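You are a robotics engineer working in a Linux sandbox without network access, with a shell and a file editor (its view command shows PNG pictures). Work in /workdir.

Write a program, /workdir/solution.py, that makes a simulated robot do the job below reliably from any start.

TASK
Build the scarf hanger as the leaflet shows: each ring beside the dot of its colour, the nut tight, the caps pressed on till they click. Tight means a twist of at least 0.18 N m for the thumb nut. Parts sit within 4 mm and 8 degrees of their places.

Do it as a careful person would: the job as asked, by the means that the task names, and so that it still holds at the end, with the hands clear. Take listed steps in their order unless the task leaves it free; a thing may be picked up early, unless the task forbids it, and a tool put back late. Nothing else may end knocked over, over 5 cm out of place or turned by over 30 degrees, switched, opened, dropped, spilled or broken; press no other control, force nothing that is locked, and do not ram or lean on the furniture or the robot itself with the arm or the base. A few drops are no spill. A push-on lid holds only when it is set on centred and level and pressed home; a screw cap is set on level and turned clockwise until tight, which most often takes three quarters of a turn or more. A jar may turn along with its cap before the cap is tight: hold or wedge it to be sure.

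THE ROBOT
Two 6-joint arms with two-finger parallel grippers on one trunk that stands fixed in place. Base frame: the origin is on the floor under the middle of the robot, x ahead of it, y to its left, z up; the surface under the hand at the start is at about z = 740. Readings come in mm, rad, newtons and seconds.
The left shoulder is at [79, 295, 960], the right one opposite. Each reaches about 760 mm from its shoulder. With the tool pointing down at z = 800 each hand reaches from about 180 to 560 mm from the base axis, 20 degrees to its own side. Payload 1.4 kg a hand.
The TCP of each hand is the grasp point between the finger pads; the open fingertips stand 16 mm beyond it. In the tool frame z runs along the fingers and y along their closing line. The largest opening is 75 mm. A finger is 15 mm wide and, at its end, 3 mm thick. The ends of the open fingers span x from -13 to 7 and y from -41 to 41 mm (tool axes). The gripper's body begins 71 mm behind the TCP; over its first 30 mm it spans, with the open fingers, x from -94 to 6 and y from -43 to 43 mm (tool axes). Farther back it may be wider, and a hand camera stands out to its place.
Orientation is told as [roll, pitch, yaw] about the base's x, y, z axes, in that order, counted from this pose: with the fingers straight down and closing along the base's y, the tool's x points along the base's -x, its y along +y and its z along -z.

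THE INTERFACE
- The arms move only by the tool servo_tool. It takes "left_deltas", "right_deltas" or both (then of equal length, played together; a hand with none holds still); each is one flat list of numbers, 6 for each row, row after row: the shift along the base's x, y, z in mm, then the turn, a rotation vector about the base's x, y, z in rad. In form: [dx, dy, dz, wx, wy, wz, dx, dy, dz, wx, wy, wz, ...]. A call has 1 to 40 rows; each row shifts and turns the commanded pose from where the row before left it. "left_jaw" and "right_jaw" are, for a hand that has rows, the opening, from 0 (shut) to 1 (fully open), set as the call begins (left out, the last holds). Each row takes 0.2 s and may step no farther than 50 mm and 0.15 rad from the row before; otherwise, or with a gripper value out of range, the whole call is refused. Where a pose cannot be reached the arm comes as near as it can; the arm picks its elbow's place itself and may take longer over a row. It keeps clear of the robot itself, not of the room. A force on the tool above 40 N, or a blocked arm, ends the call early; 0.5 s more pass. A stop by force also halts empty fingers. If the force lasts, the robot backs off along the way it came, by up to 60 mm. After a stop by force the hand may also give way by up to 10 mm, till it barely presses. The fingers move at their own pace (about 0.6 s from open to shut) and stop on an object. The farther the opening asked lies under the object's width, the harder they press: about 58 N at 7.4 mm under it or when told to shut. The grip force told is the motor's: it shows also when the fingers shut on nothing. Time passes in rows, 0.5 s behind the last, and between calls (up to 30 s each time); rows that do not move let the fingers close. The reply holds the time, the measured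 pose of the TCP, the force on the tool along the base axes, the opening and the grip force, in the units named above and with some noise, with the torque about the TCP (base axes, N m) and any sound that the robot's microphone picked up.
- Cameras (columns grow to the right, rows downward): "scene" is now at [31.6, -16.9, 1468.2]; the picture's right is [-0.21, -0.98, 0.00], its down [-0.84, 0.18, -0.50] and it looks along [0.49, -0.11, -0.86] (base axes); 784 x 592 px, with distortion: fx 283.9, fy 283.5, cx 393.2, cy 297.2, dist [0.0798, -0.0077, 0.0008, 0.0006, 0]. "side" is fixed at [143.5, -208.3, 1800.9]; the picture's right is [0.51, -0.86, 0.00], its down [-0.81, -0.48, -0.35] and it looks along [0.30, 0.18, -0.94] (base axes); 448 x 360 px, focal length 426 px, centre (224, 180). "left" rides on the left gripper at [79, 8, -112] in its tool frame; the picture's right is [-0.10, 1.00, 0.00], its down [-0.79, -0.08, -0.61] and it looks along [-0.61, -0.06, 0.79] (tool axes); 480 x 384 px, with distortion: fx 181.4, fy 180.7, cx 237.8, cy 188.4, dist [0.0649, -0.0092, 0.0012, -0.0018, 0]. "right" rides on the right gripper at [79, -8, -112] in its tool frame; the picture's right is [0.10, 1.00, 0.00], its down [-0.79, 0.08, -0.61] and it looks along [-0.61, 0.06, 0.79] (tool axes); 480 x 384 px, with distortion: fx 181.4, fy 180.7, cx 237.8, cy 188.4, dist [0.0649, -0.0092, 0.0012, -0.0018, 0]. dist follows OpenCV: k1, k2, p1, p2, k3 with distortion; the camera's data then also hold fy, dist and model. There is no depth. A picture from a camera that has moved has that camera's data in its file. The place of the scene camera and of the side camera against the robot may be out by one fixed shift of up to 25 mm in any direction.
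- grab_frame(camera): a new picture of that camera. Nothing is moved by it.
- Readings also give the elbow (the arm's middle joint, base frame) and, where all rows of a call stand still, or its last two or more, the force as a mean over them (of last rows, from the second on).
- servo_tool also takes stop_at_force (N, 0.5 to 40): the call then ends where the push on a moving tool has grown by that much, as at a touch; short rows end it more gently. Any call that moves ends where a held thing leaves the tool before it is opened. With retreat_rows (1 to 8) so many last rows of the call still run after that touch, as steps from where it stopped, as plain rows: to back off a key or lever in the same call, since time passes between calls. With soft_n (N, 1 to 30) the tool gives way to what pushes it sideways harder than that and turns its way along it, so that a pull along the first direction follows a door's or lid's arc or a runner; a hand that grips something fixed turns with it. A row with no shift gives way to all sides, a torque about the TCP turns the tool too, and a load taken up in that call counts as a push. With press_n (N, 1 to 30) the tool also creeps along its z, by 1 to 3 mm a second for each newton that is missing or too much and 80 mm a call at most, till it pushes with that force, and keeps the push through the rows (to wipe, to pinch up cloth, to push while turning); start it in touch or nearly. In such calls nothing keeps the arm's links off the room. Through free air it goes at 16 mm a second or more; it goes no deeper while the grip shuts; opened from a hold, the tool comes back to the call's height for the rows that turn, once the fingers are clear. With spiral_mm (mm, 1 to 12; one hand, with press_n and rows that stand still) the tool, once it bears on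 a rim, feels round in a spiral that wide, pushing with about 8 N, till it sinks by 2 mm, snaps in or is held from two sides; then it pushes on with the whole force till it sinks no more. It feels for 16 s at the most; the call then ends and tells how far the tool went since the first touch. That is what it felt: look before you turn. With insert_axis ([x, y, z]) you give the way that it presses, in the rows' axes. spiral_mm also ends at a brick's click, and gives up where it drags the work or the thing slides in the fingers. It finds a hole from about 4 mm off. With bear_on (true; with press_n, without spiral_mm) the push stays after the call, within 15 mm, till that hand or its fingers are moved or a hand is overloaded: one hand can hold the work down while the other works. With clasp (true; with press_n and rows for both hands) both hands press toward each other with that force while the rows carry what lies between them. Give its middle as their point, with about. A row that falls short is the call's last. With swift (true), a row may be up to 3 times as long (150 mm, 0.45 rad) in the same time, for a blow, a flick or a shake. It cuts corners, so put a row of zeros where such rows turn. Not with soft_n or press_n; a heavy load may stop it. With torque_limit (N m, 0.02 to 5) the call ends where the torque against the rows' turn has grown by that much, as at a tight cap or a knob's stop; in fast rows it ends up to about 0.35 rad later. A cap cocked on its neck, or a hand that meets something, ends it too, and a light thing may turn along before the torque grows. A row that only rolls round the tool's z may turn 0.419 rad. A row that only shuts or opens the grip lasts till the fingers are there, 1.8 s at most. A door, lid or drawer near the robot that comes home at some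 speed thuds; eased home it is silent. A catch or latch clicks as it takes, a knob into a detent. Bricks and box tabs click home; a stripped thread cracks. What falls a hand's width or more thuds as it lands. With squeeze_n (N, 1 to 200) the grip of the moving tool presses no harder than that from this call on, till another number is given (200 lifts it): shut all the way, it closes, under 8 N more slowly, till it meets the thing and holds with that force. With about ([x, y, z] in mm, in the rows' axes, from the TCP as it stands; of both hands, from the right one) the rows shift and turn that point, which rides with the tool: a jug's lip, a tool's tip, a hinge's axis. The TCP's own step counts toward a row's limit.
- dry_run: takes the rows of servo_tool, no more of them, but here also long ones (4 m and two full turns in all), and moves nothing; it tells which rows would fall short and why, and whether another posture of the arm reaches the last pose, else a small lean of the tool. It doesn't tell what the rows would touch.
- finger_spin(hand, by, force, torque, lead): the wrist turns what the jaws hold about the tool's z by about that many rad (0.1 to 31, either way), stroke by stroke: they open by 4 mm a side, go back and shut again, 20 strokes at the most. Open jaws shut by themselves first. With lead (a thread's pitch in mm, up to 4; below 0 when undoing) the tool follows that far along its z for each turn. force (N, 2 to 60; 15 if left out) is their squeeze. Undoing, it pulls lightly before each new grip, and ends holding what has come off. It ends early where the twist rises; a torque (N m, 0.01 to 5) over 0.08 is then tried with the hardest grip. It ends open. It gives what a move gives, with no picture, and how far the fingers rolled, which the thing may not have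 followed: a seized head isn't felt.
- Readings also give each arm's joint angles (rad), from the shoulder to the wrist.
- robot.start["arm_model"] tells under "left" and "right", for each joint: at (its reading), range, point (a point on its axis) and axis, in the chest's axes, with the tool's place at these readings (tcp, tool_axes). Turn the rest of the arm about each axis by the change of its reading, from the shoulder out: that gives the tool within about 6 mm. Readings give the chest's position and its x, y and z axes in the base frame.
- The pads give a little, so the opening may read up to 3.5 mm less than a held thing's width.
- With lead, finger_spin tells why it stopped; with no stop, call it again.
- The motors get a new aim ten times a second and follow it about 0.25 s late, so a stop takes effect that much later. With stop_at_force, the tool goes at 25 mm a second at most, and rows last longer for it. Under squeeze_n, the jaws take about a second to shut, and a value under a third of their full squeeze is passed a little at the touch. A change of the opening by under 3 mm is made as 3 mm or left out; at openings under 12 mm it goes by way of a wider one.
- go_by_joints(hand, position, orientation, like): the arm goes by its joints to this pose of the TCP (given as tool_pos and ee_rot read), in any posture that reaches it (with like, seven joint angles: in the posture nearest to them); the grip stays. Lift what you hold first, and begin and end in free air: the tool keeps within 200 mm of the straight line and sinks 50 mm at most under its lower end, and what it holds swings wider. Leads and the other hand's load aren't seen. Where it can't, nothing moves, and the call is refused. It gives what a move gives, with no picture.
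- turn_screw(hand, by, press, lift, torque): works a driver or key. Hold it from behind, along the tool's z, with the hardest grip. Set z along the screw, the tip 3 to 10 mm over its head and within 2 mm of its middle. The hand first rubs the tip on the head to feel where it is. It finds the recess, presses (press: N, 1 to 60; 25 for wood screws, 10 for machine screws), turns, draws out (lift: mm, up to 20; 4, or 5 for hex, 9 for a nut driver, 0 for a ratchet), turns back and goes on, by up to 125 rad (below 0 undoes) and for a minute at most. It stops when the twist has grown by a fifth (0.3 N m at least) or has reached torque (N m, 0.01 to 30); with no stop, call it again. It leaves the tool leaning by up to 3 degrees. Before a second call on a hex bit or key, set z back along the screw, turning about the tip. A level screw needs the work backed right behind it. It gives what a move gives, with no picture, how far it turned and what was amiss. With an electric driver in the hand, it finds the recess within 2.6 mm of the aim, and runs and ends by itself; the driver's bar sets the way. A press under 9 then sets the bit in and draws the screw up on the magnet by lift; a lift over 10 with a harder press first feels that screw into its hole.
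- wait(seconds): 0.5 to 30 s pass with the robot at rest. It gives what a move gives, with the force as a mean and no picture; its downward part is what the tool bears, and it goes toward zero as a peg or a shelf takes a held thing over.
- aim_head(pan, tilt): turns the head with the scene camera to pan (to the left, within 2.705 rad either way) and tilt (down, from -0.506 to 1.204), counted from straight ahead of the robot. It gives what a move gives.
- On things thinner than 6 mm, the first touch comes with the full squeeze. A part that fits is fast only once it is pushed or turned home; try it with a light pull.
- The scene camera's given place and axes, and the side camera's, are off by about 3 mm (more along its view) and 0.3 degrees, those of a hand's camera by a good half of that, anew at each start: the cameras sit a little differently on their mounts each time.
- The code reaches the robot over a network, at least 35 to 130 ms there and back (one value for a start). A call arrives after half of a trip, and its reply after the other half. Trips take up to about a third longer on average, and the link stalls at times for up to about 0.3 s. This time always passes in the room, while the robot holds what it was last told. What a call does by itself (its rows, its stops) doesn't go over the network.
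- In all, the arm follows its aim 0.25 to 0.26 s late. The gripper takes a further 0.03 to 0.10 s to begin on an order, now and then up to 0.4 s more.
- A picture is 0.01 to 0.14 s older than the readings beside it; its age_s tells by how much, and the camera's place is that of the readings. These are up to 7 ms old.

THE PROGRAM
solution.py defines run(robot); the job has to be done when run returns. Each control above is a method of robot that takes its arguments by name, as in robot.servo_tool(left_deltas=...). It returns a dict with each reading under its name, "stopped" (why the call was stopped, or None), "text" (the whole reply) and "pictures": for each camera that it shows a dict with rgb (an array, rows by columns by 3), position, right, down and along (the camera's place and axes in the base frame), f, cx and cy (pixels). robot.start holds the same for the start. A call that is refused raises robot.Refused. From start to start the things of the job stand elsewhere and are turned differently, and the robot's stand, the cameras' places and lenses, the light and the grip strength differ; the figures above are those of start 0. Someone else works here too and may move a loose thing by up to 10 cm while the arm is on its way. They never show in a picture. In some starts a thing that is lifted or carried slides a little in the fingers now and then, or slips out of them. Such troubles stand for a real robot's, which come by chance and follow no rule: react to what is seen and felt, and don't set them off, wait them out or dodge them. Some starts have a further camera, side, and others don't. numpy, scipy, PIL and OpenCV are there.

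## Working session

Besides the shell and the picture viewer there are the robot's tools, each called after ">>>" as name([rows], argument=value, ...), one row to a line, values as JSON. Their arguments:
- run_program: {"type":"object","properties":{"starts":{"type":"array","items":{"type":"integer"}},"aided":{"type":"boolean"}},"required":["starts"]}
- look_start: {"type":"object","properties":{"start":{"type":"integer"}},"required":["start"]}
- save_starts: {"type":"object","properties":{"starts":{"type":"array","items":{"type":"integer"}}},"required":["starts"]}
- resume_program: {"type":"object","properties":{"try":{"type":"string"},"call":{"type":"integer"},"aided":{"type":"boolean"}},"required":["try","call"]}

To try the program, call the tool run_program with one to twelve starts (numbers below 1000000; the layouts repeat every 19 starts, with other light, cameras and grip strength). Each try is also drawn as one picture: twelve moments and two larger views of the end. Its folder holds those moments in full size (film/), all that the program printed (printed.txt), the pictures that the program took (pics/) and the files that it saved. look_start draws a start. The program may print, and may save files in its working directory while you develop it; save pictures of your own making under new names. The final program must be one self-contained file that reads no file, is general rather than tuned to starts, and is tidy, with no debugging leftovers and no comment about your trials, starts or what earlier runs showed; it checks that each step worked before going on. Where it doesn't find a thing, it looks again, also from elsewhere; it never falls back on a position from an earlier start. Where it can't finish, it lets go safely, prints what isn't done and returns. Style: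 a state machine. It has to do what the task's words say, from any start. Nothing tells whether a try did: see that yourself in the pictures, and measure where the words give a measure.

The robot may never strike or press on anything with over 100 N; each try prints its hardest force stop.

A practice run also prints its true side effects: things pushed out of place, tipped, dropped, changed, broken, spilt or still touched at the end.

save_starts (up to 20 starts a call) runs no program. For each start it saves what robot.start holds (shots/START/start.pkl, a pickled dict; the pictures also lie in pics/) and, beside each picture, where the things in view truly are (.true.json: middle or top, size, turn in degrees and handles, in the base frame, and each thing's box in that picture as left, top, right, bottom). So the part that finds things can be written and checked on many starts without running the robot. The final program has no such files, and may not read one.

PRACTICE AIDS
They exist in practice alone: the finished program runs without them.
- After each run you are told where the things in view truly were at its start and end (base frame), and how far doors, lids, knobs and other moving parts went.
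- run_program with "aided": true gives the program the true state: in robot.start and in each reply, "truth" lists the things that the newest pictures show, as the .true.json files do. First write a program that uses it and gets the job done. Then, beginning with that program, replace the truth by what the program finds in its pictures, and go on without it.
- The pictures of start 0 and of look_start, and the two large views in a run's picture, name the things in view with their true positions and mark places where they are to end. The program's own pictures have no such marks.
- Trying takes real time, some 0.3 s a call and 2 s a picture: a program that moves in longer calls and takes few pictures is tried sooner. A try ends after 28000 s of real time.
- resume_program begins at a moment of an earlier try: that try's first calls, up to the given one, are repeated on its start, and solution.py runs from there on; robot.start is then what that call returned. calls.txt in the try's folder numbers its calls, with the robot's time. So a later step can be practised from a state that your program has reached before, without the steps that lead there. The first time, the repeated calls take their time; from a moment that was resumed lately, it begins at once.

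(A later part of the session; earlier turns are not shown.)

```bash
cd /workdir; cat src/d_arm.py
```

```text
# ---------------------------------------------------------------- the arms

FIRM_PUSH = 30.0


class Calibration:
    """What lies between an arm's readings and its true pose: joint offsets, a shift of the base,
    sag under its own weight, and the seat of the camera on the hand."""
    SPREAD = np.r_[[0.012] * 3, [0.04] * 3, [20.0, 20.0, 8.0], [0.004, 0.004, 0.006], [2.0] * 3, [0.004] * 3]
    SAG = np.array([0.005, 0.002, 0.004])

    def __init__(self, hand, mount):
        self.hand, self.mount = hand, mount
        self.values = np.zeros(len(self.SPREAD))
        self.sightings, self.done = [], False

    def true_tool(self, reading):
        joints = inverse(self.hand, reading)
        out = norm(forward(self.hand, joints)[1][..., :2] - ARM_BASE[self.hand][:2], axis=-1)
        levers = (out[..., 3:].mean(-1, keepdims=True) - out[..., :3]) / [300, 200, 50]
        joints = joints + self.values[:6]
        joints[..., 1:4] += (self.values[9:12] + self.SAG) * levers
        T = forward(self.hand, joints)[0]
        T[..., :3, 3] += self.values[6:9]
        return T

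    def reading_for(self, tool):
        reading = tool
        for _ in range(6):
            reading = nudged(reading, gap(tool, self.true_tool(reading)))
        return reading

    def joints_for(self, tools):
        """About the joint readings at which the tool truly has these poses."""
        return inverse(self.hand, tools - pose(np.zeros((3, 3)), self.values[6:9])) - self.values[:6]

    def camera(self):
        """The camera's pose in the tool's frame."""
        return self.mount @ nudged(np.eye(4), self.values[12:])

    def add(self, reading, view, fit, bar):
        """Learns from a view of the bar, whose pose is known, and of the wide open fingers."""
        weak = np.diag([1e-4] * 3 + [1.0] * 3 + [Fit.SWELL ** -2])
        doubt = inv(fit.information + weak)[:6, :6] + np.diag([0.3] * 3 + [0.0015] * 3) ** 2
        tool = self.true_tool(reading)
        points = carry(tool, np.vstack([FINGER_EDGE, FINGER_EDGE * MIRROR]))
        normals = np.vstack([FINGER_EDGE_NORMALS, FINGER_EDGE_NORMALS * MIRROR]) @ tool[:3, :3].T
        reach = 2.5 if len(self.sightings) > 1 else 6
        _, offsets, strength, slopes = find_edges(view, points, normals, np.tile(DARKER, (len(points), 1)), reach)
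        clear = strength > 0.1
        finger_slopes = slopes @ view.pose[:3, :3] * clear[:, None]
        finger_places = (finger_slopes * carry(inv(view.pose), points)).sum(1) + offsets * clear
        self.sightings.append((reading, inv(view.pose) @ fit.pose, bar, np.linalg.cholesky(inv(doubt)).T,
                               finger_slopes, finger_places))
        return self.solve()

    def solve(self):
        """Fits the values to all sightings, and tells how badly the worst one agrees."""
        readings, seen, bars, weights, finger_slopes, finger_places = map(np.array, zip(*self.sightings))

        def bar_misses():
            return np.einsum("nij,nj->ni", weights, gap(self.true_tool(readings) @ self.camera() @ seen, bars))

        def misses(scaled):
            self.values = scaled * self.SPREAD
            edge = carry(inv(self.camera()), np.vstack([FINGER_EDGE, FINGER_EDGE * MIRROR]))
            finger_misses = ((finger_slopes * edge).sum(-1) - finger_places).ravel() / 0.5
            return np.r_[bar_misses().ravel(), finger_misses / (1 + finger_misses ** 2) ** 0.3, scaled]

        misses(least_squares(misses, self.values / self.SPREAD, max_nfev=30).x)
        return norm(bar_misses(), axis=1).max()


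class Arm:
    """One arm, moved by true poses."""
    ROW, GRAIN = np.array([40.0, 0.14]), np.array([0.1] * 3 + [0.001] * 3)
    RUN_UP = np.array([0.012, 0, 0, 0, 0.014, 0.014])

    def __init__(self, robot, hand):
        self.robot, self.hand, self.peer, self.clicks = robot, hand, None, 0
        self.read(robot.start)
        self.command = self.reading
        self.lens = View(robot.start["pictures"][hand])
        self.calibration = Calibration(hand, inv(self.reading) @ self.lens.pose)

    def read(self, reply):
        self.reply = reply
        turned = Rotation.from_euler("xyz", reply[self.hand + "_ee_rot"]).as_matrix()
        self.reading = pose(turned @ TOOL_DOWN, reply[self.hand + "_tool_pos"])
        self.width = reply[self.hand + "_grip_width"]
        self.clicks += bool(re.search("heard.*(click|snap)", reply["text"]))

    @property
    def tool(self):
        return self.calibration.true_tool(self.reading)

    @property
    def stance(self):
        return stance_of(self.tool)

    @property
    def push(self):
        """How hard the tool bears down."""
        return self.reply.get(self.hand + "_mean force", self.reply[self.hand + "_ft_force"])[2]

    @property
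    def twist(self):
        """How hard the tool turns clockwise, seen from above."""
        return self.reply[self.hand + "_torque"][2]

    def servo(self, commands=(), rest=1, width=None, pace=1.0, **options):
        """Runs through the commanded poses and rests for some rows. Tells why it was stopped, if it was."""
        rows = []
        for command in commands:
            step = gap(command, self.command)
            for left in range(int(np.max([norm(step[:3]), norm(step[3:])] / (pace * self.ROW))) + 1, 0, -1):
                rows.append(np.round(gap(command, self.command) / left / self.GRAIN) * self.GRAIN)
                self.command = nudged(self.command, rows[-1])
        rows += [np.zeros(6)] * rest
        if width is not None:
            options[self.hand + "_jaw"] = float(np.clip(width / WIDE_OPEN, 0, 1))
        for first in range(0, len(rows), 40):
            options[self.hand + "_deltas"] = np.ravel(rows[first:first + 40]).tolist()
            reply = self.robot.servo_tool(**options)
            self.read(reply)
            self.peer.read(reply)
            if reply["stopped"]:
                self.peer.command = self.peer.reading
            if reply["stopped"] or "out of reach" in reply["text"]:
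                self.command = self.reading
                break
        return self.reply["stopped"]

    def move(self, tools, **options):
        """Goes through free air. The joints that gravity does not load have play, so they always arrive
        from the same side."""
        *way, goal = self.calibration.reading_for(np.array(tools))
        run_up = forward(self.hand, inverse(self.hand, goal) + self.RUN_UP)[0]
        if self.servo(way + [run_up] * 3 + [goal], **options):
            raise Trouble(f"the {self.hand} arm was stopped: {self.reply['stopped']}")
        lag = gap(self.command, self.reading)
        note("  lag", lag[:3], np.degrees(lag[3:]))
        if norm(lag[:3]) > 8 or norm(lag[3:]) > 0.035:
            self.command = self.reading

    def shift(self, step, **options):
        """Moves on by a small true step from where the tool is."""
        goal = self.calibration.reading_for(nudged(self.tool, step))
        return self.servo([nudged(self.command, gap(goal, self.reading))], **options)

    def rise(self, height, pace=0.25, **options):
        return self.shift([0, 0, height, 0, 0, 0], pace=pace, **options)

    def approach(self, tool, heights):
        """Sinks toward a pose by stages, making up at each for what friction has held back."""
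        self.move([raised(tool, heights[0])])
        for height in heights[1:]:
            self.shift(gap(raised(tool, height), self.tool) * [0.9, 0.9, 1, 0.5, 0.5, 0.5], pace=0.12)
        if norm(gap(tool, self.tool)[:2]) > 5:
            raise Trouble(f"the {self.hand} hand does not get to its place")

    def touch_down(self, expected):
        """Sinks until something holds the tool up, about so far below. Tells the tool's height there."""
        self.rise(-expected - 3, pace=0.08, rest=2)
        for _ in range(4):
            before = self.tool[2, 3]
            self.rise(-2, rest=2)
            note("  touch", self.stance[2], self.reply[self.hand + "_mean force"])
            if before - self.tool[2, 3] < 0.7:
                return self.tool[2, 3]
        raise Trouble(f"the {self.hand} hand met nothing below it")

    def press_home(self):
        """Bears down ever harder until there is a click. Tells whether there was one."""
        clicks = self.clicks
        for _ in range(14):
            stopped = self.rise(-5, pace=0.08, rest=2)
            note("  press", self.stance[2], self.push, self.reading[2, 3] - self.command[2, 3])
            if self.clicks > clicks or stopped or self.push > FIRM_PUSH:
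                break
        return self.clicks > clicks

    def rise_to(self, z):
        """Comes up to a height from touching down, when the command lies some way below."""
        for _ in range(6):
            if z - self.tool[2, 3] < 0.6:
                break
            self.withdraw(max(z - self.tool[2, 3], 1.5))

    def withdraw(self, height):
        """Rises so far, however hard it has been pressing."""
        self.rise(height + max(self.reading[2, 3] - self.command[2, 3] - 2, 0))

    def turn_about(self, place, angles, **options):
        """Turns the commanded pose to and fro about the vertical through a place."""
        axis, tool = flat(*place[:2]), self.calibration.true_tool(self.command)
        angles = np.concatenate([np.linspace(a, b, int(abs(b - a) / 0.12) + 2)[1:] for a, b in zip([0, *angles], angles)])
        return self.servo(self.calibration.reading_for(axis @ flat(0, 0, angles, 0) @ inv(axis) @ tool), **options)

    def masked(self, view, tool, width):
        """The view as if taken from a tool pose, with the hand itself hidden."""
        view.pose = tool @ self.calibration.camera()
        view.hidden[:] = 0
        for finger in fingers(width):
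            view.hide(carry(tool, finger + (0, 0, 2)), margin=3)
        view.hide(carry(tool, BODY), margin=8)
        return view

    def look(self):
        return self.masked(View(self.robot.grab_frame(camera=self.hand)["pictures"][self.hand]), self.tool, self.width)
```

```bash
cd /workdir; cat src/e_bench.py src/f_survey.py
```

```text
# ---------------------------------------------------------------- the bench

TIGHT, ROOMY, WIDE = -8, 8, 34
NO_LOAD = np.zeros((0, 3))


class Obstacles:
    """The heights above the table that the hands and what they hold must stay over."""
    LOW, STEP = np.array([-200.0, -1100.0]), 2.0

    def __init__(self, heights=None):
        self.heights = np.zeros((650, 1100), np.float32) if heights is None else heights.copy()

    def add(self, corners, height, margin):
        corners = (corners[:, None, :2] + disc_points((0, 0), margin + 1, 8)).reshape(-1, 2)
        cells = np.round((corners - self.LOW) / self.STEP).astype(np.int32)[:, ::-1]
        mask = cv2.fillConvexPoly(np.zeros(self.heights.shape, np.uint8), cv2.convexHull(cells), 1)
        np.maximum(self.heights, height, out=self.heights, where=mask > 0)

    def add_thing(self, kind, T, margin=2.5):
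        for piece in kind.pieces:
            self.add(carry(T, np.c_[piece, np.zeros(len(piece))]), T[2, 3] - TABLE + kind.height + 1.5, margin)

    def clear(self, points):
        """Whether all points of each set are in free air."""
        cells = np.round((points[..., :2] - self.LOW) / self.STEP).astype(int)
        heights = self.heights[cells[..., 0].clip(0, 649), cells[..., 1].clip(0, 1099)]
        return (points[..., 2] - TABLE >= heights).all(-1)

    def allow(self, arm, stances, width, load=NO_LOAD, room=0.0):
        """Which stances the arm can take without touching anything; load is in the tool's frame."""
        tools = tool_at(stances)
        joints = arm.calibration.joints_for(tools)
        allowed = (joint_room(joints) > room) & (np.abs(stances[..., 3]) < 3.05)
        bare_tools, ends = forward(arm.hand, joints[allowed])
        ends = ends + (tools[allowed] - bare_tools)[:, None, :3, 3]
        spine = np.stack([(ends[:, 1] + 2 * ends[:, 2]) / 3, ends[:, 2], ends[:, 3]], 1)
        girth = np.array([[45, 0, 0], [30, 35, -10], [30, -35, -10], [0, 45, 0], [0, -45, 0], [0, 0, -45]])
        points = np.concatenate([carry(tools[allowed], np.vstack([*fingers(width), PALM, load])),
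                                 (spine[:, :, None] + girth).reshape(len(spine), 18, 3)], 1)
        allowed[allowed] = self.clear(points)
        return allowed


def between(a, b, count):
    return a[..., None, :] + (b - a)[..., None, :] * np.linspace(0, 1, count + 1)[1:, None]


def slide(start, goal, count=12):
    """Poses on the straight way from one pose to another."""
    return nudged(start, np.linspace(0, 1, count)[:, None] * gap(goal, start))


def bar_apart(A, B):
    """About how far the ends of the bar lie apart in two poses."""
    return norm(gap(A, B) * [1, 1, 0, 0, 0, 200], axis=-1)


def effort(a, b):
    return norm((b - a) * [1, 1, 1, 150, 200], axis=-1)


class Part:
    """A part that lies loose."""

    def __init__(self, kind, pose):
        self.kind, self.pose = kind, pose

    @property
    def place(self):
        return carry(self.pose, [self.kind.middle])[0, :2]


class Seat:
    """Where a part belongs, in the bar's frame, and how high over that it meets the tip of its pin."""

    def __init__(self, kind, x, y, z, lift):
        self.kind, self.pose, self.lift = kind, flat(x, y, 0, z), lift
        self.filled = self.checked = self.done = False


def seats_in_order(colours):
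    return ([Seat(HOOK, 0, STUD_Y, 0, STUD_TOP - TAB_FOOT), Seat(DISC, 0, STUD_Y, BAR_TOP, STUD_TOP - BAR_TOP),
             Seat(NUT, 0, STUD_Y, BAR_TOP + DISC_TOP, STUD_TOP - BAR_TOP - DISC_TOP)]
            + [Seat(RINGS[colour], x, PEG_Y, 0, PEG_TOP - TAB_FOOT) for x, colour in zip(PEG_XS, colours)]
            + [Seat(CAP, x, PEG_Y, BAR_TOP, PEG_TOP - BAR_TOP) for x in PEG_XS])


def hide_thing(view, kind, T, margin=3):
    for piece in kind.pieces:
        view.hide(carry(T, np.vstack([np.c_[piece, np.full(len(piece), z)] for z in (0, kind.height)])), margin)


class Bench:
    """Where everything stands, in the frame that the scene camera gives."""

    def __init__(self, bar, colours, low, high, leaflet):
        self.bar, self.colours, self.low, self.high, self.leaflet = bar, colours, low, high, leaflet
        self.bar_outline = np.vstack([BAR.outline] + [dot_outline(*dot) for dot in enumerate(colours)])
        self.parts, self.seats = [], seats_in_order(colours)
        self.fixed = {slack: self.furniture(16 + slack) for slack in (TIGHT, 0, ROOMY, WIDE)}
        x, y = np.meshgrid(np.arange(low[0], high[0], 7), np.arange(low[1], high[1], 7))
        self.bare = np.stack([x.ravel(), y.ravel(), np.full(x.size, TABLE)], -1)

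    def furniture(self, margin):
        fixed = Obstacles()
        fixed.add(box_points(self.high[0], 1200, -1200, 1200), 2000, margin)
        fixed.add(box_points(0, 1200, self.high[1] + 110, 1200), 100, margin)
        fixed.add(box_points(0, 1200, -1200, self.low[1] - 150), 100, margin)
        for rise in np.linspace(0, LEAFLET_HEIGHT, 12):
            back = LEAFLET_HEIGHT * LEAFLET_LEAN + 4 if rise else LEAFLET_DEPTH
            slab = box_points(-LEAFLET_WIDTH / 2, LEAFLET_WIDTH / 2, rise * LEAFLET_LEAN, back)
            fixed.add(carry(self.leaflet, np.c_[slab, np.zeros(4)]), rise + margin + 10, margin)
        return fixed

    def seated(self):
        return [(seat.kind, self.bar @ seat.pose) for seat in self.seats if seat.filled]

    def things(self, without=None):
        return self.seated() + [(part.kind, part.pose) for part in self.parts if part is not without]

    def reserved(self, site):
        """The room that the hanger needs on the table: at its site, and for the bar's way there."""
        zone = Obstacles()
        for seat in self.seats:
            if not seat.filled and not seat.kind.is_round:
                zone.add_thing(seat.kind, site @ seat.pose, 12)
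        for x in () if self.seats[2].done else (-185, 185):
            zone.add(carry(site, np.c_[box_points(x - 10, x + 10, -52, 14), np.zeros(4)]), BAR_TOP, 6)
        for T in slide(self.bar, site) if site is not self.bar else []:
            for kind, seat in [(BAR, np.eye(4))] + [(seat.kind, seat.pose) for seat in self.seats if seat.filled]:
                zone.add_thing(kind, T @ seat, 12)
        return zone

    def obstacles(self, without=None, slack=0):
        """What is in the way, with so much slack beyond the usual margins."""
        obstacles = Obstacles(self.fixed[slack].heights)
        if without is not BAR:
            obstacles.add_thing(BAR, self.bar, 1.0 + slack / 4)
            for x, y, top in [(x, PEG_Y, PEG_TOP) for x in PEG_XS] + [(0, STUD_Y, STUD_TOP)]:
                obstacles.add(carry(self.bar, [[x, y, 0]]), top + 1.5, 3)
        for kind, T in self.things(without):
            obstacles.add_thing(kind, T, 2.5 + slack / 4)
        return obstacles

    def fit_bar(self, view, held=()):
        """The bar's fit in a view, near its known pose and leaving out what parts cover."""
        hidden = view.hidden.copy()
        for kind, T in self.things() + list(held):
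            hide_thing(view, kind, T, 2)
        fit = best_fit(view, self.bar_outline, self.bar, np.array([3, 3, 1.5, 0.005, 0.005, 0.015]), 2)
        if fit.share < 0.65:
            wider = seek_bar(view, self.bar_outline, self.bar, np.array([10, 10, 1, 0.003, 0.003, 0.06]))
            fit = max(fit, wider, key=lambda fit: fit.count)
        note("bar", fit, view)
        view.hidden = hidden
        return fit

    def hide_leaflet(self, view):
        for low, high in zip(np.linspace(-0.5, 0.5, 5), np.linspace(-0.25, 0.5, 4)):
            x, y = np.meshgrid(np.linspace(low, high, 4) * LEAFLET_WIDTH, np.linspace(0, LEAFLET_HEIGHT, 8))
            view.hide(carry(self.leaflet @ LEAFLET_UPRIGHT, np.c_[x.ravel(), y.ravel(), np.zeros(x.size)]))

    def prepared(self, view):
        self.hide_leaflet(view)
        view.balance(self.bare)
        return view

    def overhang(self, points):
        """How far each set of points reaches beyond the table's edges."""
        return np.maximum(self.low - points[..., :2], points[..., :2] - self.high).max((-1, -2))

    def route(self, arm, obstacles, goal, width, load):
        """Stances that lead to the goal, straight or by way of one or two others. A load stays over the table."""
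        start = arm.stance

        def passable(a, b):
            stances = between(*np.broadcast_arrays(a, b), int(effort(a, b).max() / 14) + 2)[..., :-1, :]
            free = obstacles.allow(arm, stances, width, load, room=-0.03)
            if len(load):
                free &= stances[..., 0] > min(self.low[0] + 15, start[0] - 1, goal[0] - 1)
            return free.all(-1)

        corners = [] if passable(start[None], goal)[0] else None
        chance = np.random.default_rng(0)
        for height in (goal[2], goal[2] + 40, goal[2] + 120):
            if corners is not None:
                break
            ends = np.array([start, goal])
            vias = chance.uniform(ends.min(0) - (180, 80, 0, 0.4, 0.2), ends.max(0) + (20, 80, 0, 0.4, 0.2), (400, 5))
            vias[:, 2] = np.maximum(vias[:, 2], height)
            vias = vias[obstacles.allow(arm, vias, width, load, room=0.05)][:120]
            if not len(vias):
                continue
            firsts, lasts = vias[passable(start, vias)], vias[passable(vias, goal)]
            pairs = np.array([(a, b) for a in firsts for b in lasts]).reshape(-1, 2, 5)
            lengths = effort(start, pairs[:, 0]) + effort(pairs[:, 0], pairs[:, 1]) + effort(pairs[:, 1], goal)
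            for some in np.array_split(pairs[np.argsort(lengths)][:400], 10):
                good = some[passable(some[:, 0], some[:, 1])] if len(some) else some
                if len(good):
                    corners = list(good[0])
                    break
        if corners is None:
            return None
        stances = []
        for a, b in zip([start] + corners, corners + [goal]):
            stances += list(between(a, b, int(effort(a, b) / 20) + 1))
        return np.array(stances)


# ---------------------------------------------------------------- the survey

def find_bar(view, low, high):
    """The bar's fit in a picture from afar."""
    fits = [seek_bar(view, BAR.outline, T, np.array([10, 10, 10, 0.003, 0.003, 0.04]))
            for _, T in TopView(view, low, high, BAR_TOP).matches(BAR, 3)]
    best = max(fits, key=lambda fit: fit.count, default=None)
    if best is None or best.count < 90:
        raise Trouble("the bar is not in sight")
    return best


def sightings(view, top, kind, count):
    """Up to so many parts of a kind that lie in a top view, the surest first."""
    found = []
    for score, T in top.matches(kind, count + 2):
        fit = Fit(view, kind.outline, T, lying_spread(kind, 4), (2.5, 1.5, 1.5))
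        note("cand", kind.name, float(score), fit)
        if score > (0.7 if kind is CAP else 0.38):
            found.append((score + fit.share / 2, Part(kind, levelled(fit.pose))))
    return [part for _, part in sorted(found, key=lambda pair: -pair[0])][:count]


def table_view(bench, view, low=-np.inf, high=np.inf):
    """A top view of the table between low and high, without the hanger."""
    for kind, T in [(BAR, bench.bar)] + bench.seated():
        hide_thing(view, kind, T)
    return TopView(view, np.maximum(low, bench.low - (10, 70)), np.minimum(high, bench.high + (0, 70)))


def find_parts(bench, view):
    """Renews the list of loose parts from a view of the whole table. What it hides stays as it was known."""
    top, wanted, parts = table_view(bench, view), [seat.kind for seat in bench.seats if not seat.filled], []
    for kind in dict.fromkeys(wanted):
        found = sightings(view, top, kind, wanted.count(kind))
        found += [part for part in bench.parts if part.kind is kind and not top.shows(part.place)
                  and all(norm(part.place - other.place) > 12 for other in found)]
        parts += found[:wanted.count(kind)]
    bench.parts = parts


def outlooks(bench, arm, low, high, marks, slack):
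    """Free stances between low and high, and which of the marks the hand's camera shows well from each."""
    stances = np.random.default_rng(0).uniform(low, high, (5000, 5))
    stances = stances[bench.obstacles(slack=slack).allow(arm, stances, WIDE_OPEN, room=0.15)][:400]
    shown = []
    for tool in tool_at(stances):
        view = arm.masked(arm.lens, tool, WIDE_OPEN)
        bench.hide_leaflet(view)
        shown.append(view.shows(view.project(marks), 25) & (norm(marks - view.pose[:3, 3], axis=1) < 300))
    return stances, np.array(shown)


def calibration_stances(bench, arm):
    """Stances as unlike as can be that show much of the bar, the one farthest from the leaflet first."""
    x, y = bench.bar[:2, 3]
    stances, shown = outlooks(bench, arm, (x - 220, y - 280, 55, -2.6, -0.1), (x + 120, y + 280, 120, 2.6, 0.45),
                              carry(bench.bar, BAR.outline[:, [0, 1, 5]]), WIDE)
    stances = stances[shown.sum(1) >= min(120, np.quantile(shown.sum(1), 0.8))]
    joints = arm.calibration.joints_for(tool_at(stances)) * [2, 2, 2, 1.5, 2, 0.7]
    chosen = [int(np.argmin(stances[:, 0]))]
    while len(chosen) < 7:
        chosen.append(int(norm(joints[:, None] - joints[chosen], axis=-1).min(1).argmax()))
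    tour = [chosen.pop(0)]
    while chosen:
        tour.append(chosen.pop(int(effort(stances[chosen], stances[tour[-1]]).argmin())))
    return stances[tour]
```

```bash
cd /workdir; cat src/g_plan.py; cat devtail.py
```

```text
# ---------------------------------------------------------------- planning

PITCHES = np.radians([0, 8, 16, 24, 32, 40, 47])
GRIP_HEIGHT, LOOK_HEIGHT = 2.0, 30.0


def grasps_round(middle, radius, width, degrees):
    """Grasps as (x, y, tool yaw, width) that close toward the middle of a circle, both ways round."""
    return [(*(middle + radius * np.array([np.cos(a), np.sin(a)])), a + side, width)
            for a in np.radians(degrees) for side in (-np.pi / 2, np.pi / 2)]


RING_GRASPS = np.array(grasps_round(RING_MIDDLE, 0, 2 * RING_OUT, range(-48, 49, 12))
                       + grasps_round(RING_MIDDLE, RING_OUT - 3, 6.0, range(-210, 31, 15)))
BAR_GRASPS = np.array([(side * x, (back - 37.5) / 2, yaw, back + 37.5)
                       for x, back in ((117, 16), (185, -1)) for side in (-1, 1) for yaw in (0, np.pi)])
GRASPS = {BAR: BAR_GRASPS,
          HOOK: np.array(grasps_round(BOW_MIDDLE, (BOW_OUT + BOW_IN) / 2, BOW_OUT - BOW_IN, range(-10, 171, 12))),
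          **{ring: RING_GRASPS for ring in RINGS.values()},
          **{kind: np.array(grasps_round(np.zeros(2), 0, width, range(0, 180, 12)))
             for kind, width in ((DISC, 36), (NUT, 28), (CAP, 17))}}


def opening(width):
    return np.minimum(width + 18, WIDE_OPEN)


def grasp_stances(poses, grasps, pitches):
    """Stances by pose, grasp and pitch."""
    stances = np.zeros(poses.shape[:-2] + (len(grasps), len(pitches), 5))
    stances[..., :3] = carry(poses, np.c_[grasps[:, :2], np.full(len(grasps), GRIP_HEIGHT - TABLE)])[..., None, :]
    stances[..., 3] = wrapped(yaw_of(poses)[..., None] + grasps[:, 2])[..., None]
    stances[..., 4] = pitches
    return stances


def handling_costs(arm, kind, poses, obstacles, room=0.06):
    """How awkward it is to take or set down a part, by pose, grasp and pitch."""
    grasps = GRASPS[kind]
    stances = grasp_stances(poses, grasps, PITCHES)
    allowed = np.zeros(stances.shape[:-1], bool)
    for width in set(grasps[:, 3]):
        some = stances[:, grasps[:, 3] == width]
        allowed[:, grasps[:, 3] == width] = obstacles.allow(arm, some, opening(width), room=room)
    above = stances[allowed] + (0, 0, LOOK_HEIGHT, 0, 0)
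    allowed[allowed] = obstacles.allow(arm, above, opening(grasps[:, 3].min()), room=room - 0.03)
    cramp = np.maximum(0.35 - joint_room(arm.calibration.joints_for(tool_at(stances))), 0)
    return np.where(allowed, (PITCHES / 0.8) ** 2 + cramp, np.inf)


@functools.cache
def seating_costs(arm, kind):
    """What it adds, by grasp and pitch, to have to bring a part's hole exactly over its pin."""
    grasps, costs = GRASPS[kind], 3 * (PITCHES / 0.8) ** 2
    if kind.is_round:
        return costs
    costs = np.tile(costs, (len(grasps), 1))
    tab = np.c_[box_points(-9, 9, -9, 9), np.full(4, 11)]
    for width in set(grasps[:, 3]):
        view = arm.masked(arm.lens, np.eye(4), width)
        grips = inv(tool_at(grasp_stances(flat(0, 0), grasps[grasps[:, 3] == width], PITCHES))) @ flat(0, 0)
        hidden = 1 - view.shows(view.project(carry(grips, tab)), 12).mean(-1)
        sight = carry(inv(grips), [view.pose[:3, 3]])[..., 0, :]
        slant = norm(sight[..., :2], axis=-1) / sight[..., 2]
        costs[grasps[:, 3] == width] += 4 * hidden + 0.25 * slant ** 2
    return costs


def footprint(kind, margin):
    """Points that cover a part and a margin round it."""
    corners = np.vstack([piece[::2] if len(piece) > 8 else piece for piece in kind.pieces])
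    corners = np.vstack([corners, kind.middle[:2], (0, 0)])
    points = (corners[:, None] + np.vstack([disc_points((0, 0), margin, 6), (0, 0)])).reshape(-1, 2)
    return np.c_[points, np.zeros(len(points))]


def lies_in(zone, part):
    return not zone.clear(carry(levelled(part.pose), footprint(part.kind, 0)) + UP)


def free_spots(bench, kind, obstacles, count):
    """Some poses in which a part may be laid on the table, those that both arms reach first."""
    chance = np.random.default_rng(0)
    places = chance.uniform(np.r_[bench.low, -np.pi], np.r_[bench.high, np.pi], (6000, 3))
    nearer, farther = np.sort([norm(places[:, :2] - ARM_BASE[hand][:2], axis=1) for hand in HANDS], 0)
    places = places[np.argsort(np.maximum(farther, 560) + chance.exponential(150, len(places)) + 999 * (nearer > 540))]
    poses = flat(places[:, 0], places[:, 1], places[:, 2] * (not kind.is_round))
    points = carry(poses, footprint(kind, 9)) + UP
    return poses[obstacles.clear(points) & (bench.overhang(points) < -6)][:count]


class Grasp:
    """How an arm takes a thing: where in the thing's frame, across what width, and how it leans."""

    def __init__(self, arm, kind, index, pitch):
        self.arm, self.kind, self.spot, self.pitch = arm, kind, GRASPS[kind][index], PITCHES[pitch]
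        self.width = self.spot[3]

    def stance(self, lying, lift=0.0):
        return grasp_stances(lying, self.spot[None], [self.pitch])[0, 0] + (0, 0, lift, 0, 0)


def easiest(arms, kind, costs):
    """The grasp with the least of the costs by arm, grasp and pitch; None where none is possible."""
    k, index, pitch = np.unravel_index(np.argmin(costs), np.shape(costs))
    return Grasp(arms[k], kind, index, pitch) if np.isfinite(np.min(costs)) else None


class Hop:
    """One carry of a part, to a pose on the table or to its seat."""

    def __init__(self, part, grasp, goal, end_grasp, seat, cost):
        self.part, self.grasp, self.goal, self.end_grasp, self.seat, self.cost = part, grasp, goal, end_grasp, seat, cost


def plan_hop(bench, arms, part, zone, seat=None, slack=0):
    """The first carry of the easiest chain that takes a part to its seat, by way of up to two spots on the
    table where it changes hands or grasp. Without a seat, the carry to a spot outside the zone."""
    kind, obstacles, roomy = part.kind, bench.obstacles(part, slack), bench.obstacles(part, ROOMY)
    taken = Obstacles(np.maximum(roomy.heights, zone.heights))
    known = np.array([part.pose] + ([bench.bar @ seat.pose] if seat else []))
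    for spot_count in (0, 160, 400) if seat else (160, 400):
        poses = np.r_[known, free_spots(bench, kind, taken, spot_count)]
        spots = slice(len(known), None)
        costs = np.stack([np.r_[handling_costs(arm, kind, known, obstacles),
                                handling_costs(arm, kind, poses[spots], roomy, room=0.16)] for arm in arms], 1)
        to_go = np.full(len(poses), np.inf)
        if seat:
            costs[1] += [np.broadcast_to(seating_costs(arm, kind), costs.shape[2:]) for arm in arms]
            to_go[1] = 0
        else:
            to_go[spots] = norm(poses[spots, :2, 3] - part.pose[:2, 3], axis=1) / 500
        # A round part need not be set down with the yaw that it was taken with.
        links = costs.min(2, keepdims=True) if kind.is_round else costs
        shape, links = links.shape, links.reshape(len(poses), -1)
        for _ in range(2 if seat else 0):
            to_go[spots] = 1 + (links[spots] + (links + to_go[:, None]).min(0)).min(1)
        totals = 1 + links[0] + links + to_go[:, None]
        if totals.min() < (5 if spot_count else 2.2):
            break
    if not np.isfinite(totals.min()):
        return None
    node, k, first, pitch = np.unravel_index(totals.argmin(), shape)
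    last = first
    if kind.is_round:
        yaws = GRASPS[kind][:, 2]
        twist = np.abs(wrapped(yaws + yaw_of(poses[node]) - (yaws + yaw_of(poses[0]))[:, None]))
        both = costs[0, k, :, pitch, None] + costs[node, k, :, pitch] + 0.02 * twist
        first, last = np.unravel_index(both.argmin(), both.shape)
    return Hop(part, Grasp(arms[k], kind, first, pitch), poses[node], Grasp(arms[k], kind, last, pitch),
               seat if node < len(known) else None, totals.min())


def sliding_grasp(bench, arms, site, obstacles):
    """The easiest grasp by which to slide the bar to a site."""
    costs = np.array([handling_costs(arm, BAR, slide(bench.bar, site, 4), obstacles).max(0) for arm in arms])
    return easiest(arms, BAR, costs + np.abs(BAR_GRASPS[:, :1]) / 300)


SPIN_RADIUS, NUT_GRIP_HEIGHT, NUT_OPENING = 116.0, BAR_TOP + DISC_TOP + 3, 42.0


def longest_stroke(arm, stud, obstacles):
    """The widest range of yaws through which a hand can turn over the stud."""
    yaws = np.arange(-3.1, 3.1, 0.1)
    stances = np.stack(np.broadcast_arrays(*stud[:2], NUT_GRIP_HEIGHT, yaws, 0.0), -1)
    free = (obstacles.allow(arm, stances, NUT_OPENING, room=0.1)
            & obstacles.allow(arm, at_height(stances, 50), NUT_OPENING, room=0.03))
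    runs = np.flatnonzero(np.diff(np.r_[0, free, 0])).reshape(-1, 2)
    first, end = max(runs, key=np.diff, default=(0, 1))
    return yaws[first], yaws[end - 1]


def steadying_costs(arm, bar, stud, obstacles):
    """How awkward it is, by grasp and pitch, to hold the near end of the bar clear of the hand at the nut."""
    stances = grasp_stances(bar, BAR_GRASPS, PITCHES)
    apart = norm(carry(tool_at(stances), PALM)[..., :2] - stud[:2], axis=-1).min(-1) - SPIN_RADIUS
    possible = (apart > 42) & ((stances[..., 1] - stud[1]) * ARM_BASE[arm.hand][1] > 0)
    return np.where(possible, handling_costs(arm, BAR, bar[None], obstacles)[0] + np.maximum(48 - apart, 0) / 10, np.inf)


class Tightening:
    """How one arm turns the nut, from the high yaw to the low one, while its peer holds the bar."""

    def __init__(self, arm, bar, obstacles):
        self.arm, self.stud = arm, carry(bar, [[0, STUD_Y, 0]])[0]
        self.low, self.high = longest_stroke(arm, self.stud, obstacles)
        costs = steadying_costs(arm.peer, bar, self.stud, obstacles)
        self.steadying = easiest([arm.peer], BAR, costs[None])
        self.cost = 4 / (self.high - self.low) - 1.5 + costs.min() if self.high - self.low > 0.8 else np.inf


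def plan_tightening(arms, bar, obstacles):
    return min((Tightening(arm, bar, obstacles) for arm in arms), key=lambda plan: plan.cost)


def building_cost(bench, arms, site, seats):
    """How awkward it is to fill these seats with the bar at a site."""
    clamped = bench.seats[2].done
    shapes = [carry(site @ seat.pose, footprint(seat.kind, 0)) for seat in bench.seats if seat.filled or seat in seats]
    overhang = bench.overhang(np.vstack([carry(site, footprint(BAR, 0))] + shapes[clamped:]))
    points = np.vstack([carry(site, footprint(BAR, 0))] + shapes) + UP
    if overhang > 20 or not bench.fixed[TIGHT].clear(points):
        return np.inf
    cost = max(overhang + 14, 0) / 8 + clamped * max(bench.overhang(points), 0) / 40 + (not bench.fixed[ROOMY].clear(points))
    for kind in dict.fromkeys(seat.kind for seat in seats):
        poses = np.array([site @ seat.pose for seat in seats if seat.kind is kind])
        costs = [handling_costs(arm, kind, poses, bench.fixed[0]) + seating_costs(arm, kind) for arm in arms]
        cost += np.min(costs, (0, 2, 3)).sum()
        if kind is NUT:
            cost += plan_tightening(arms, site, bench.fixed[0]).cost
    return cost


def choose_site(bench, arms):
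    """Where to go on building: where the bar lies, unless it is much easier elsewhere. The bar may be
    moved again between the work at the stud and the work at the pegs."""
    stages = [[seat for seat in seats if not seat.done] for seats in (bench.seats[:3], bench.seats[3:])]
    now, *later = [seats for seats in stages if seats]

    def cost_at(site, limit):
        cost = building_cost(bench, arms, site, now)
        if cost < limit:
            zone = bench.reserved(site)
            cost += sum(lies_in(zone, part) for part in bench.parts)
            cost += sum(min(building_cost(bench, arms, site, seats), 5) for seats in later)
        return cost

    best, least = bench.bar, cost_at(bench.bar, np.inf)
    x, y, yaw = *bench.bar[:2, 3], yaw_of(bench.bar)
    sites = np.array([flat(x + dx, y + dy, yaw + share * (np.sign(yaw) * np.pi / 2 - yaw))
                      for dx in range(-180, 141, 10) for dy in (0, -35, 35, -70, 70) for share in (1, 0.5)])
    moves = 2.5 + bar_apart(sites, bench.bar) / 100
    for move, site in sorted(zip(moves, sites), key=lambda pair: pair[0]):
        if move < least:
            cost = move + cost_at(site, least - move)
            if cost < least and sliding_grasp(bench, arms, site, bench.fixed[0]):
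                best, least = site, cost
    note("site", least, gap(best, bench.bar))
    return best


def grasp_room(bench, arms, part):
    """The room on the table that a hand would need to take a part if nothing else lay near."""
    room = Obstacles()
    grasp = easiest(arms, part.kind, [handling_costs(arm, part.kind, part.pose[None], bench.fixed[TIGHT])[0] for arm in arms])
    for point in carry(tool_at(grasp.stance(part.pose)), np.vstack([*fingers(opening(grasp.width)), PALM])) if grasp else []:
        if point[2] < TABLE + 18:
            room.add(point[None], 18, 10)
    return room


def plan_fetch(bench, arms, parts, zone, seat=None):
    """The easiest carry that brings one of the parts nearer to the seat, or without a seat out of the zone.
    That may be to take away a part that lies in the hand's way."""
    for slack in (0, TIGHT):
        hops = [hop for part in parts if (hop := plan_hop(bench, arms, part, zone, seat, slack))]
        if hops:
            return min(hops, key=lambda hop: hop.cost)
    for part in parts:
        room = grasp_room(bench, arms, part)
        both = Obstacles(np.maximum(room.heights, zone.heights))
        for other in bench.parts:
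            if other is not part and lies_in(room, other) and (hop := plan_hop(bench, arms, other, both, slack=TIGHT)):
                return hop
    raise Trouble(f"no hand can bring the {parts[0].kind.name} to its place")


# ======== DEV
import pickle, time, base64, zlib, traceback
np.set_printoptions(precision=2, suppress=True, linewidth=190)
_N=[0];QUIET={'  touch','cand','  lag','bar','  stage'}
def checkpoint(b):
    if b.bench: save_state(b)
    print('==',getattr(b.robot,'n',0)+getattr(b.robot,'base',0),b.state.name,'%.0fs'%b.arms[0].reply['time'],'real %.0f'%(time.time()-_T0))
_T0=time.time()
def overlay(view, fits, tag, k=2):
    im=cv2.resize(np.clip(view.rgb[...,::-1]*110,0,255).astype(np.uint8),None,fx=k,fy=k,interpolation=cv2.INTER_CUBIC)
    im[cv2.resize(view.hidden,None,fx=k,fy=k,interpolation=cv2.INTER_NEAREST)>0,0]+=20
    for f in fits:
        P,_=silhouette(f._outline,f.pose,view.pose[:3,3])
        for u,a,s in zip(view.project(P),f.agree,f.seen):
            if s: cv2.circle(im,tuple(np.round((u+.5)*k-.5).astype(int).tolist()),0,(0,255,0) if a else (0,0,255),-1)
    _N[0]+=1;cv2.imwrite('o%03d_%s.jpg'%(_N[0],tag.replace(' ','_')),im,[1,92,cv2.IMWRITE_JPEG_SAMPLING_FACTOR,cv2.IMWRITE_JPEG_SAMPLING_FACTOR_444])
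_fi=Fit.__init__
def _fi2(self,view,outline,*a,**k):
    self._outline=outline;_fi(self,view,outline,*a,**k)
Fit.__init__=_fi2
def fs(f): return 'n%d/%.2f p%s r%s sw%.2f'%(f.count,f.share,f.pose[:3,3],np.degrees(Rotation.from_matrix(f.pose[:3,:3]).as_euler('xyz')),f.swell)
def note(tag,*a):
    fits=[x for x in a if isinstance(x,Fit)];views=[x for x in a if isinstance(x,View)]
    if tag not in QUIET: print(tag,*[fs(x) if isinstance(x,Fit) else ('%.2f'%x if isinstance(x,float) else x) for x in a if not isinstance(x,View)])
    if views and tag!='cand': overlay(views[0],fits,tag)

KINDS={k.name:k for k in [HOOK,DISC,NUT,CAP,BAR,*RINGS.values()]}
class _P(pickle.Pickler):
    def persistent_id(s,o):
        if isinstance(o,Kind): return o.name
        if isinstance(o,State): return '@s'+o.name
        if o is s.robot: return '@robot'
        if isinstance(o,type) and o.__module__==__name__: return '@c'+o.__name__
        if isinstance(o,type(note)) and o.__module__==__name__: return '@c'+o.__name__
    def reducer_override(s,o):
        if type(o).__module__==__name__ and not isinstance(o,type): return _new,(type(o),),o.__dict__
        return NotImplemented
def _new(c): return object.__new__(c)
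class _U(pickle.Unpickler):
    def persistent_load(s,i): return s.robot if i=='@robot' else State[i[2:]] if i[:2]=='@s' else globals()[i[2:]] if i[:2]=='@c' else KINDS[i]
def save_state(b,name=None):
    n=getattr(b.robot,'n',0)+getattr(b.robot,'base',0)
    with open(name or 's%d.pkl'%n,'wb') as f:
        p=_P(f);p.robot=b.robot;fx=b.bench.fixed;b.bench.fixed=None;p.dump((n,{k:v for k,v in b.__dict__.items() if not callable(v)}));b.bench.fixed=fx

def load_state(robot,name):
    u=_U(open(name,'rb'));u.robot=robot;n,d=u.load();robot.base=n;b=_new(Builder);b.__dict__.update(d)
    b.bench.fixed={m:b.bench.furniture(16+m) for m in (-8,0,8,34)};return b
def tr(a,name):
    return [(t['centre'],t.get('yaw')) for t in a.reply.get('truth',[]) if t['name']==name]
LIMIT=[1800,4200]
class Recorder:
    def __init__(s,robot):
        s.robot=robot;s.start=robot.start;s.Refused=robot.Refused;s.base=0;s.t0=time.time();s.f=open('calls.pkl','wb');pickle.dump(dict(robot.start),s.f);s.n=0
    def __getattr__(s,name):
        def call(**k):
            if s.n>LIMIT[0] or time.time()-s.t0>LIMIT[1]: print('WATCHDOG');raise SystemExit
            r=getattr(s.robot,name)(**k);s.n+=1;pickle.dump((name,k,dict(r)),s.f);s.f.flush()
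            for l in r['text'].split('\n'):
                if not l.startswith(('time','left_','right_','left j','right j','chest','head pan','taken','truth')): print('  TEXT',s.n+s.base,l[:160])
            return r
        return call
class Replay:
    class Refused(Exception): pass
    def __init__(s,path,skip=0):
        s.f=open(path,'rb');s.start=pickle.load(s.f);s.n=0;s.base=0
        for _ in range(skip): pickle.load(s.f)
    def __getattr__(s,name):
        def call(**k):
            n,kk,r=pickle.load(s.f);s.n+=1
            if n!=name: raise EOFError('diverged at %d %s %s'%(s.n,n,name))
            return r
        return call
```

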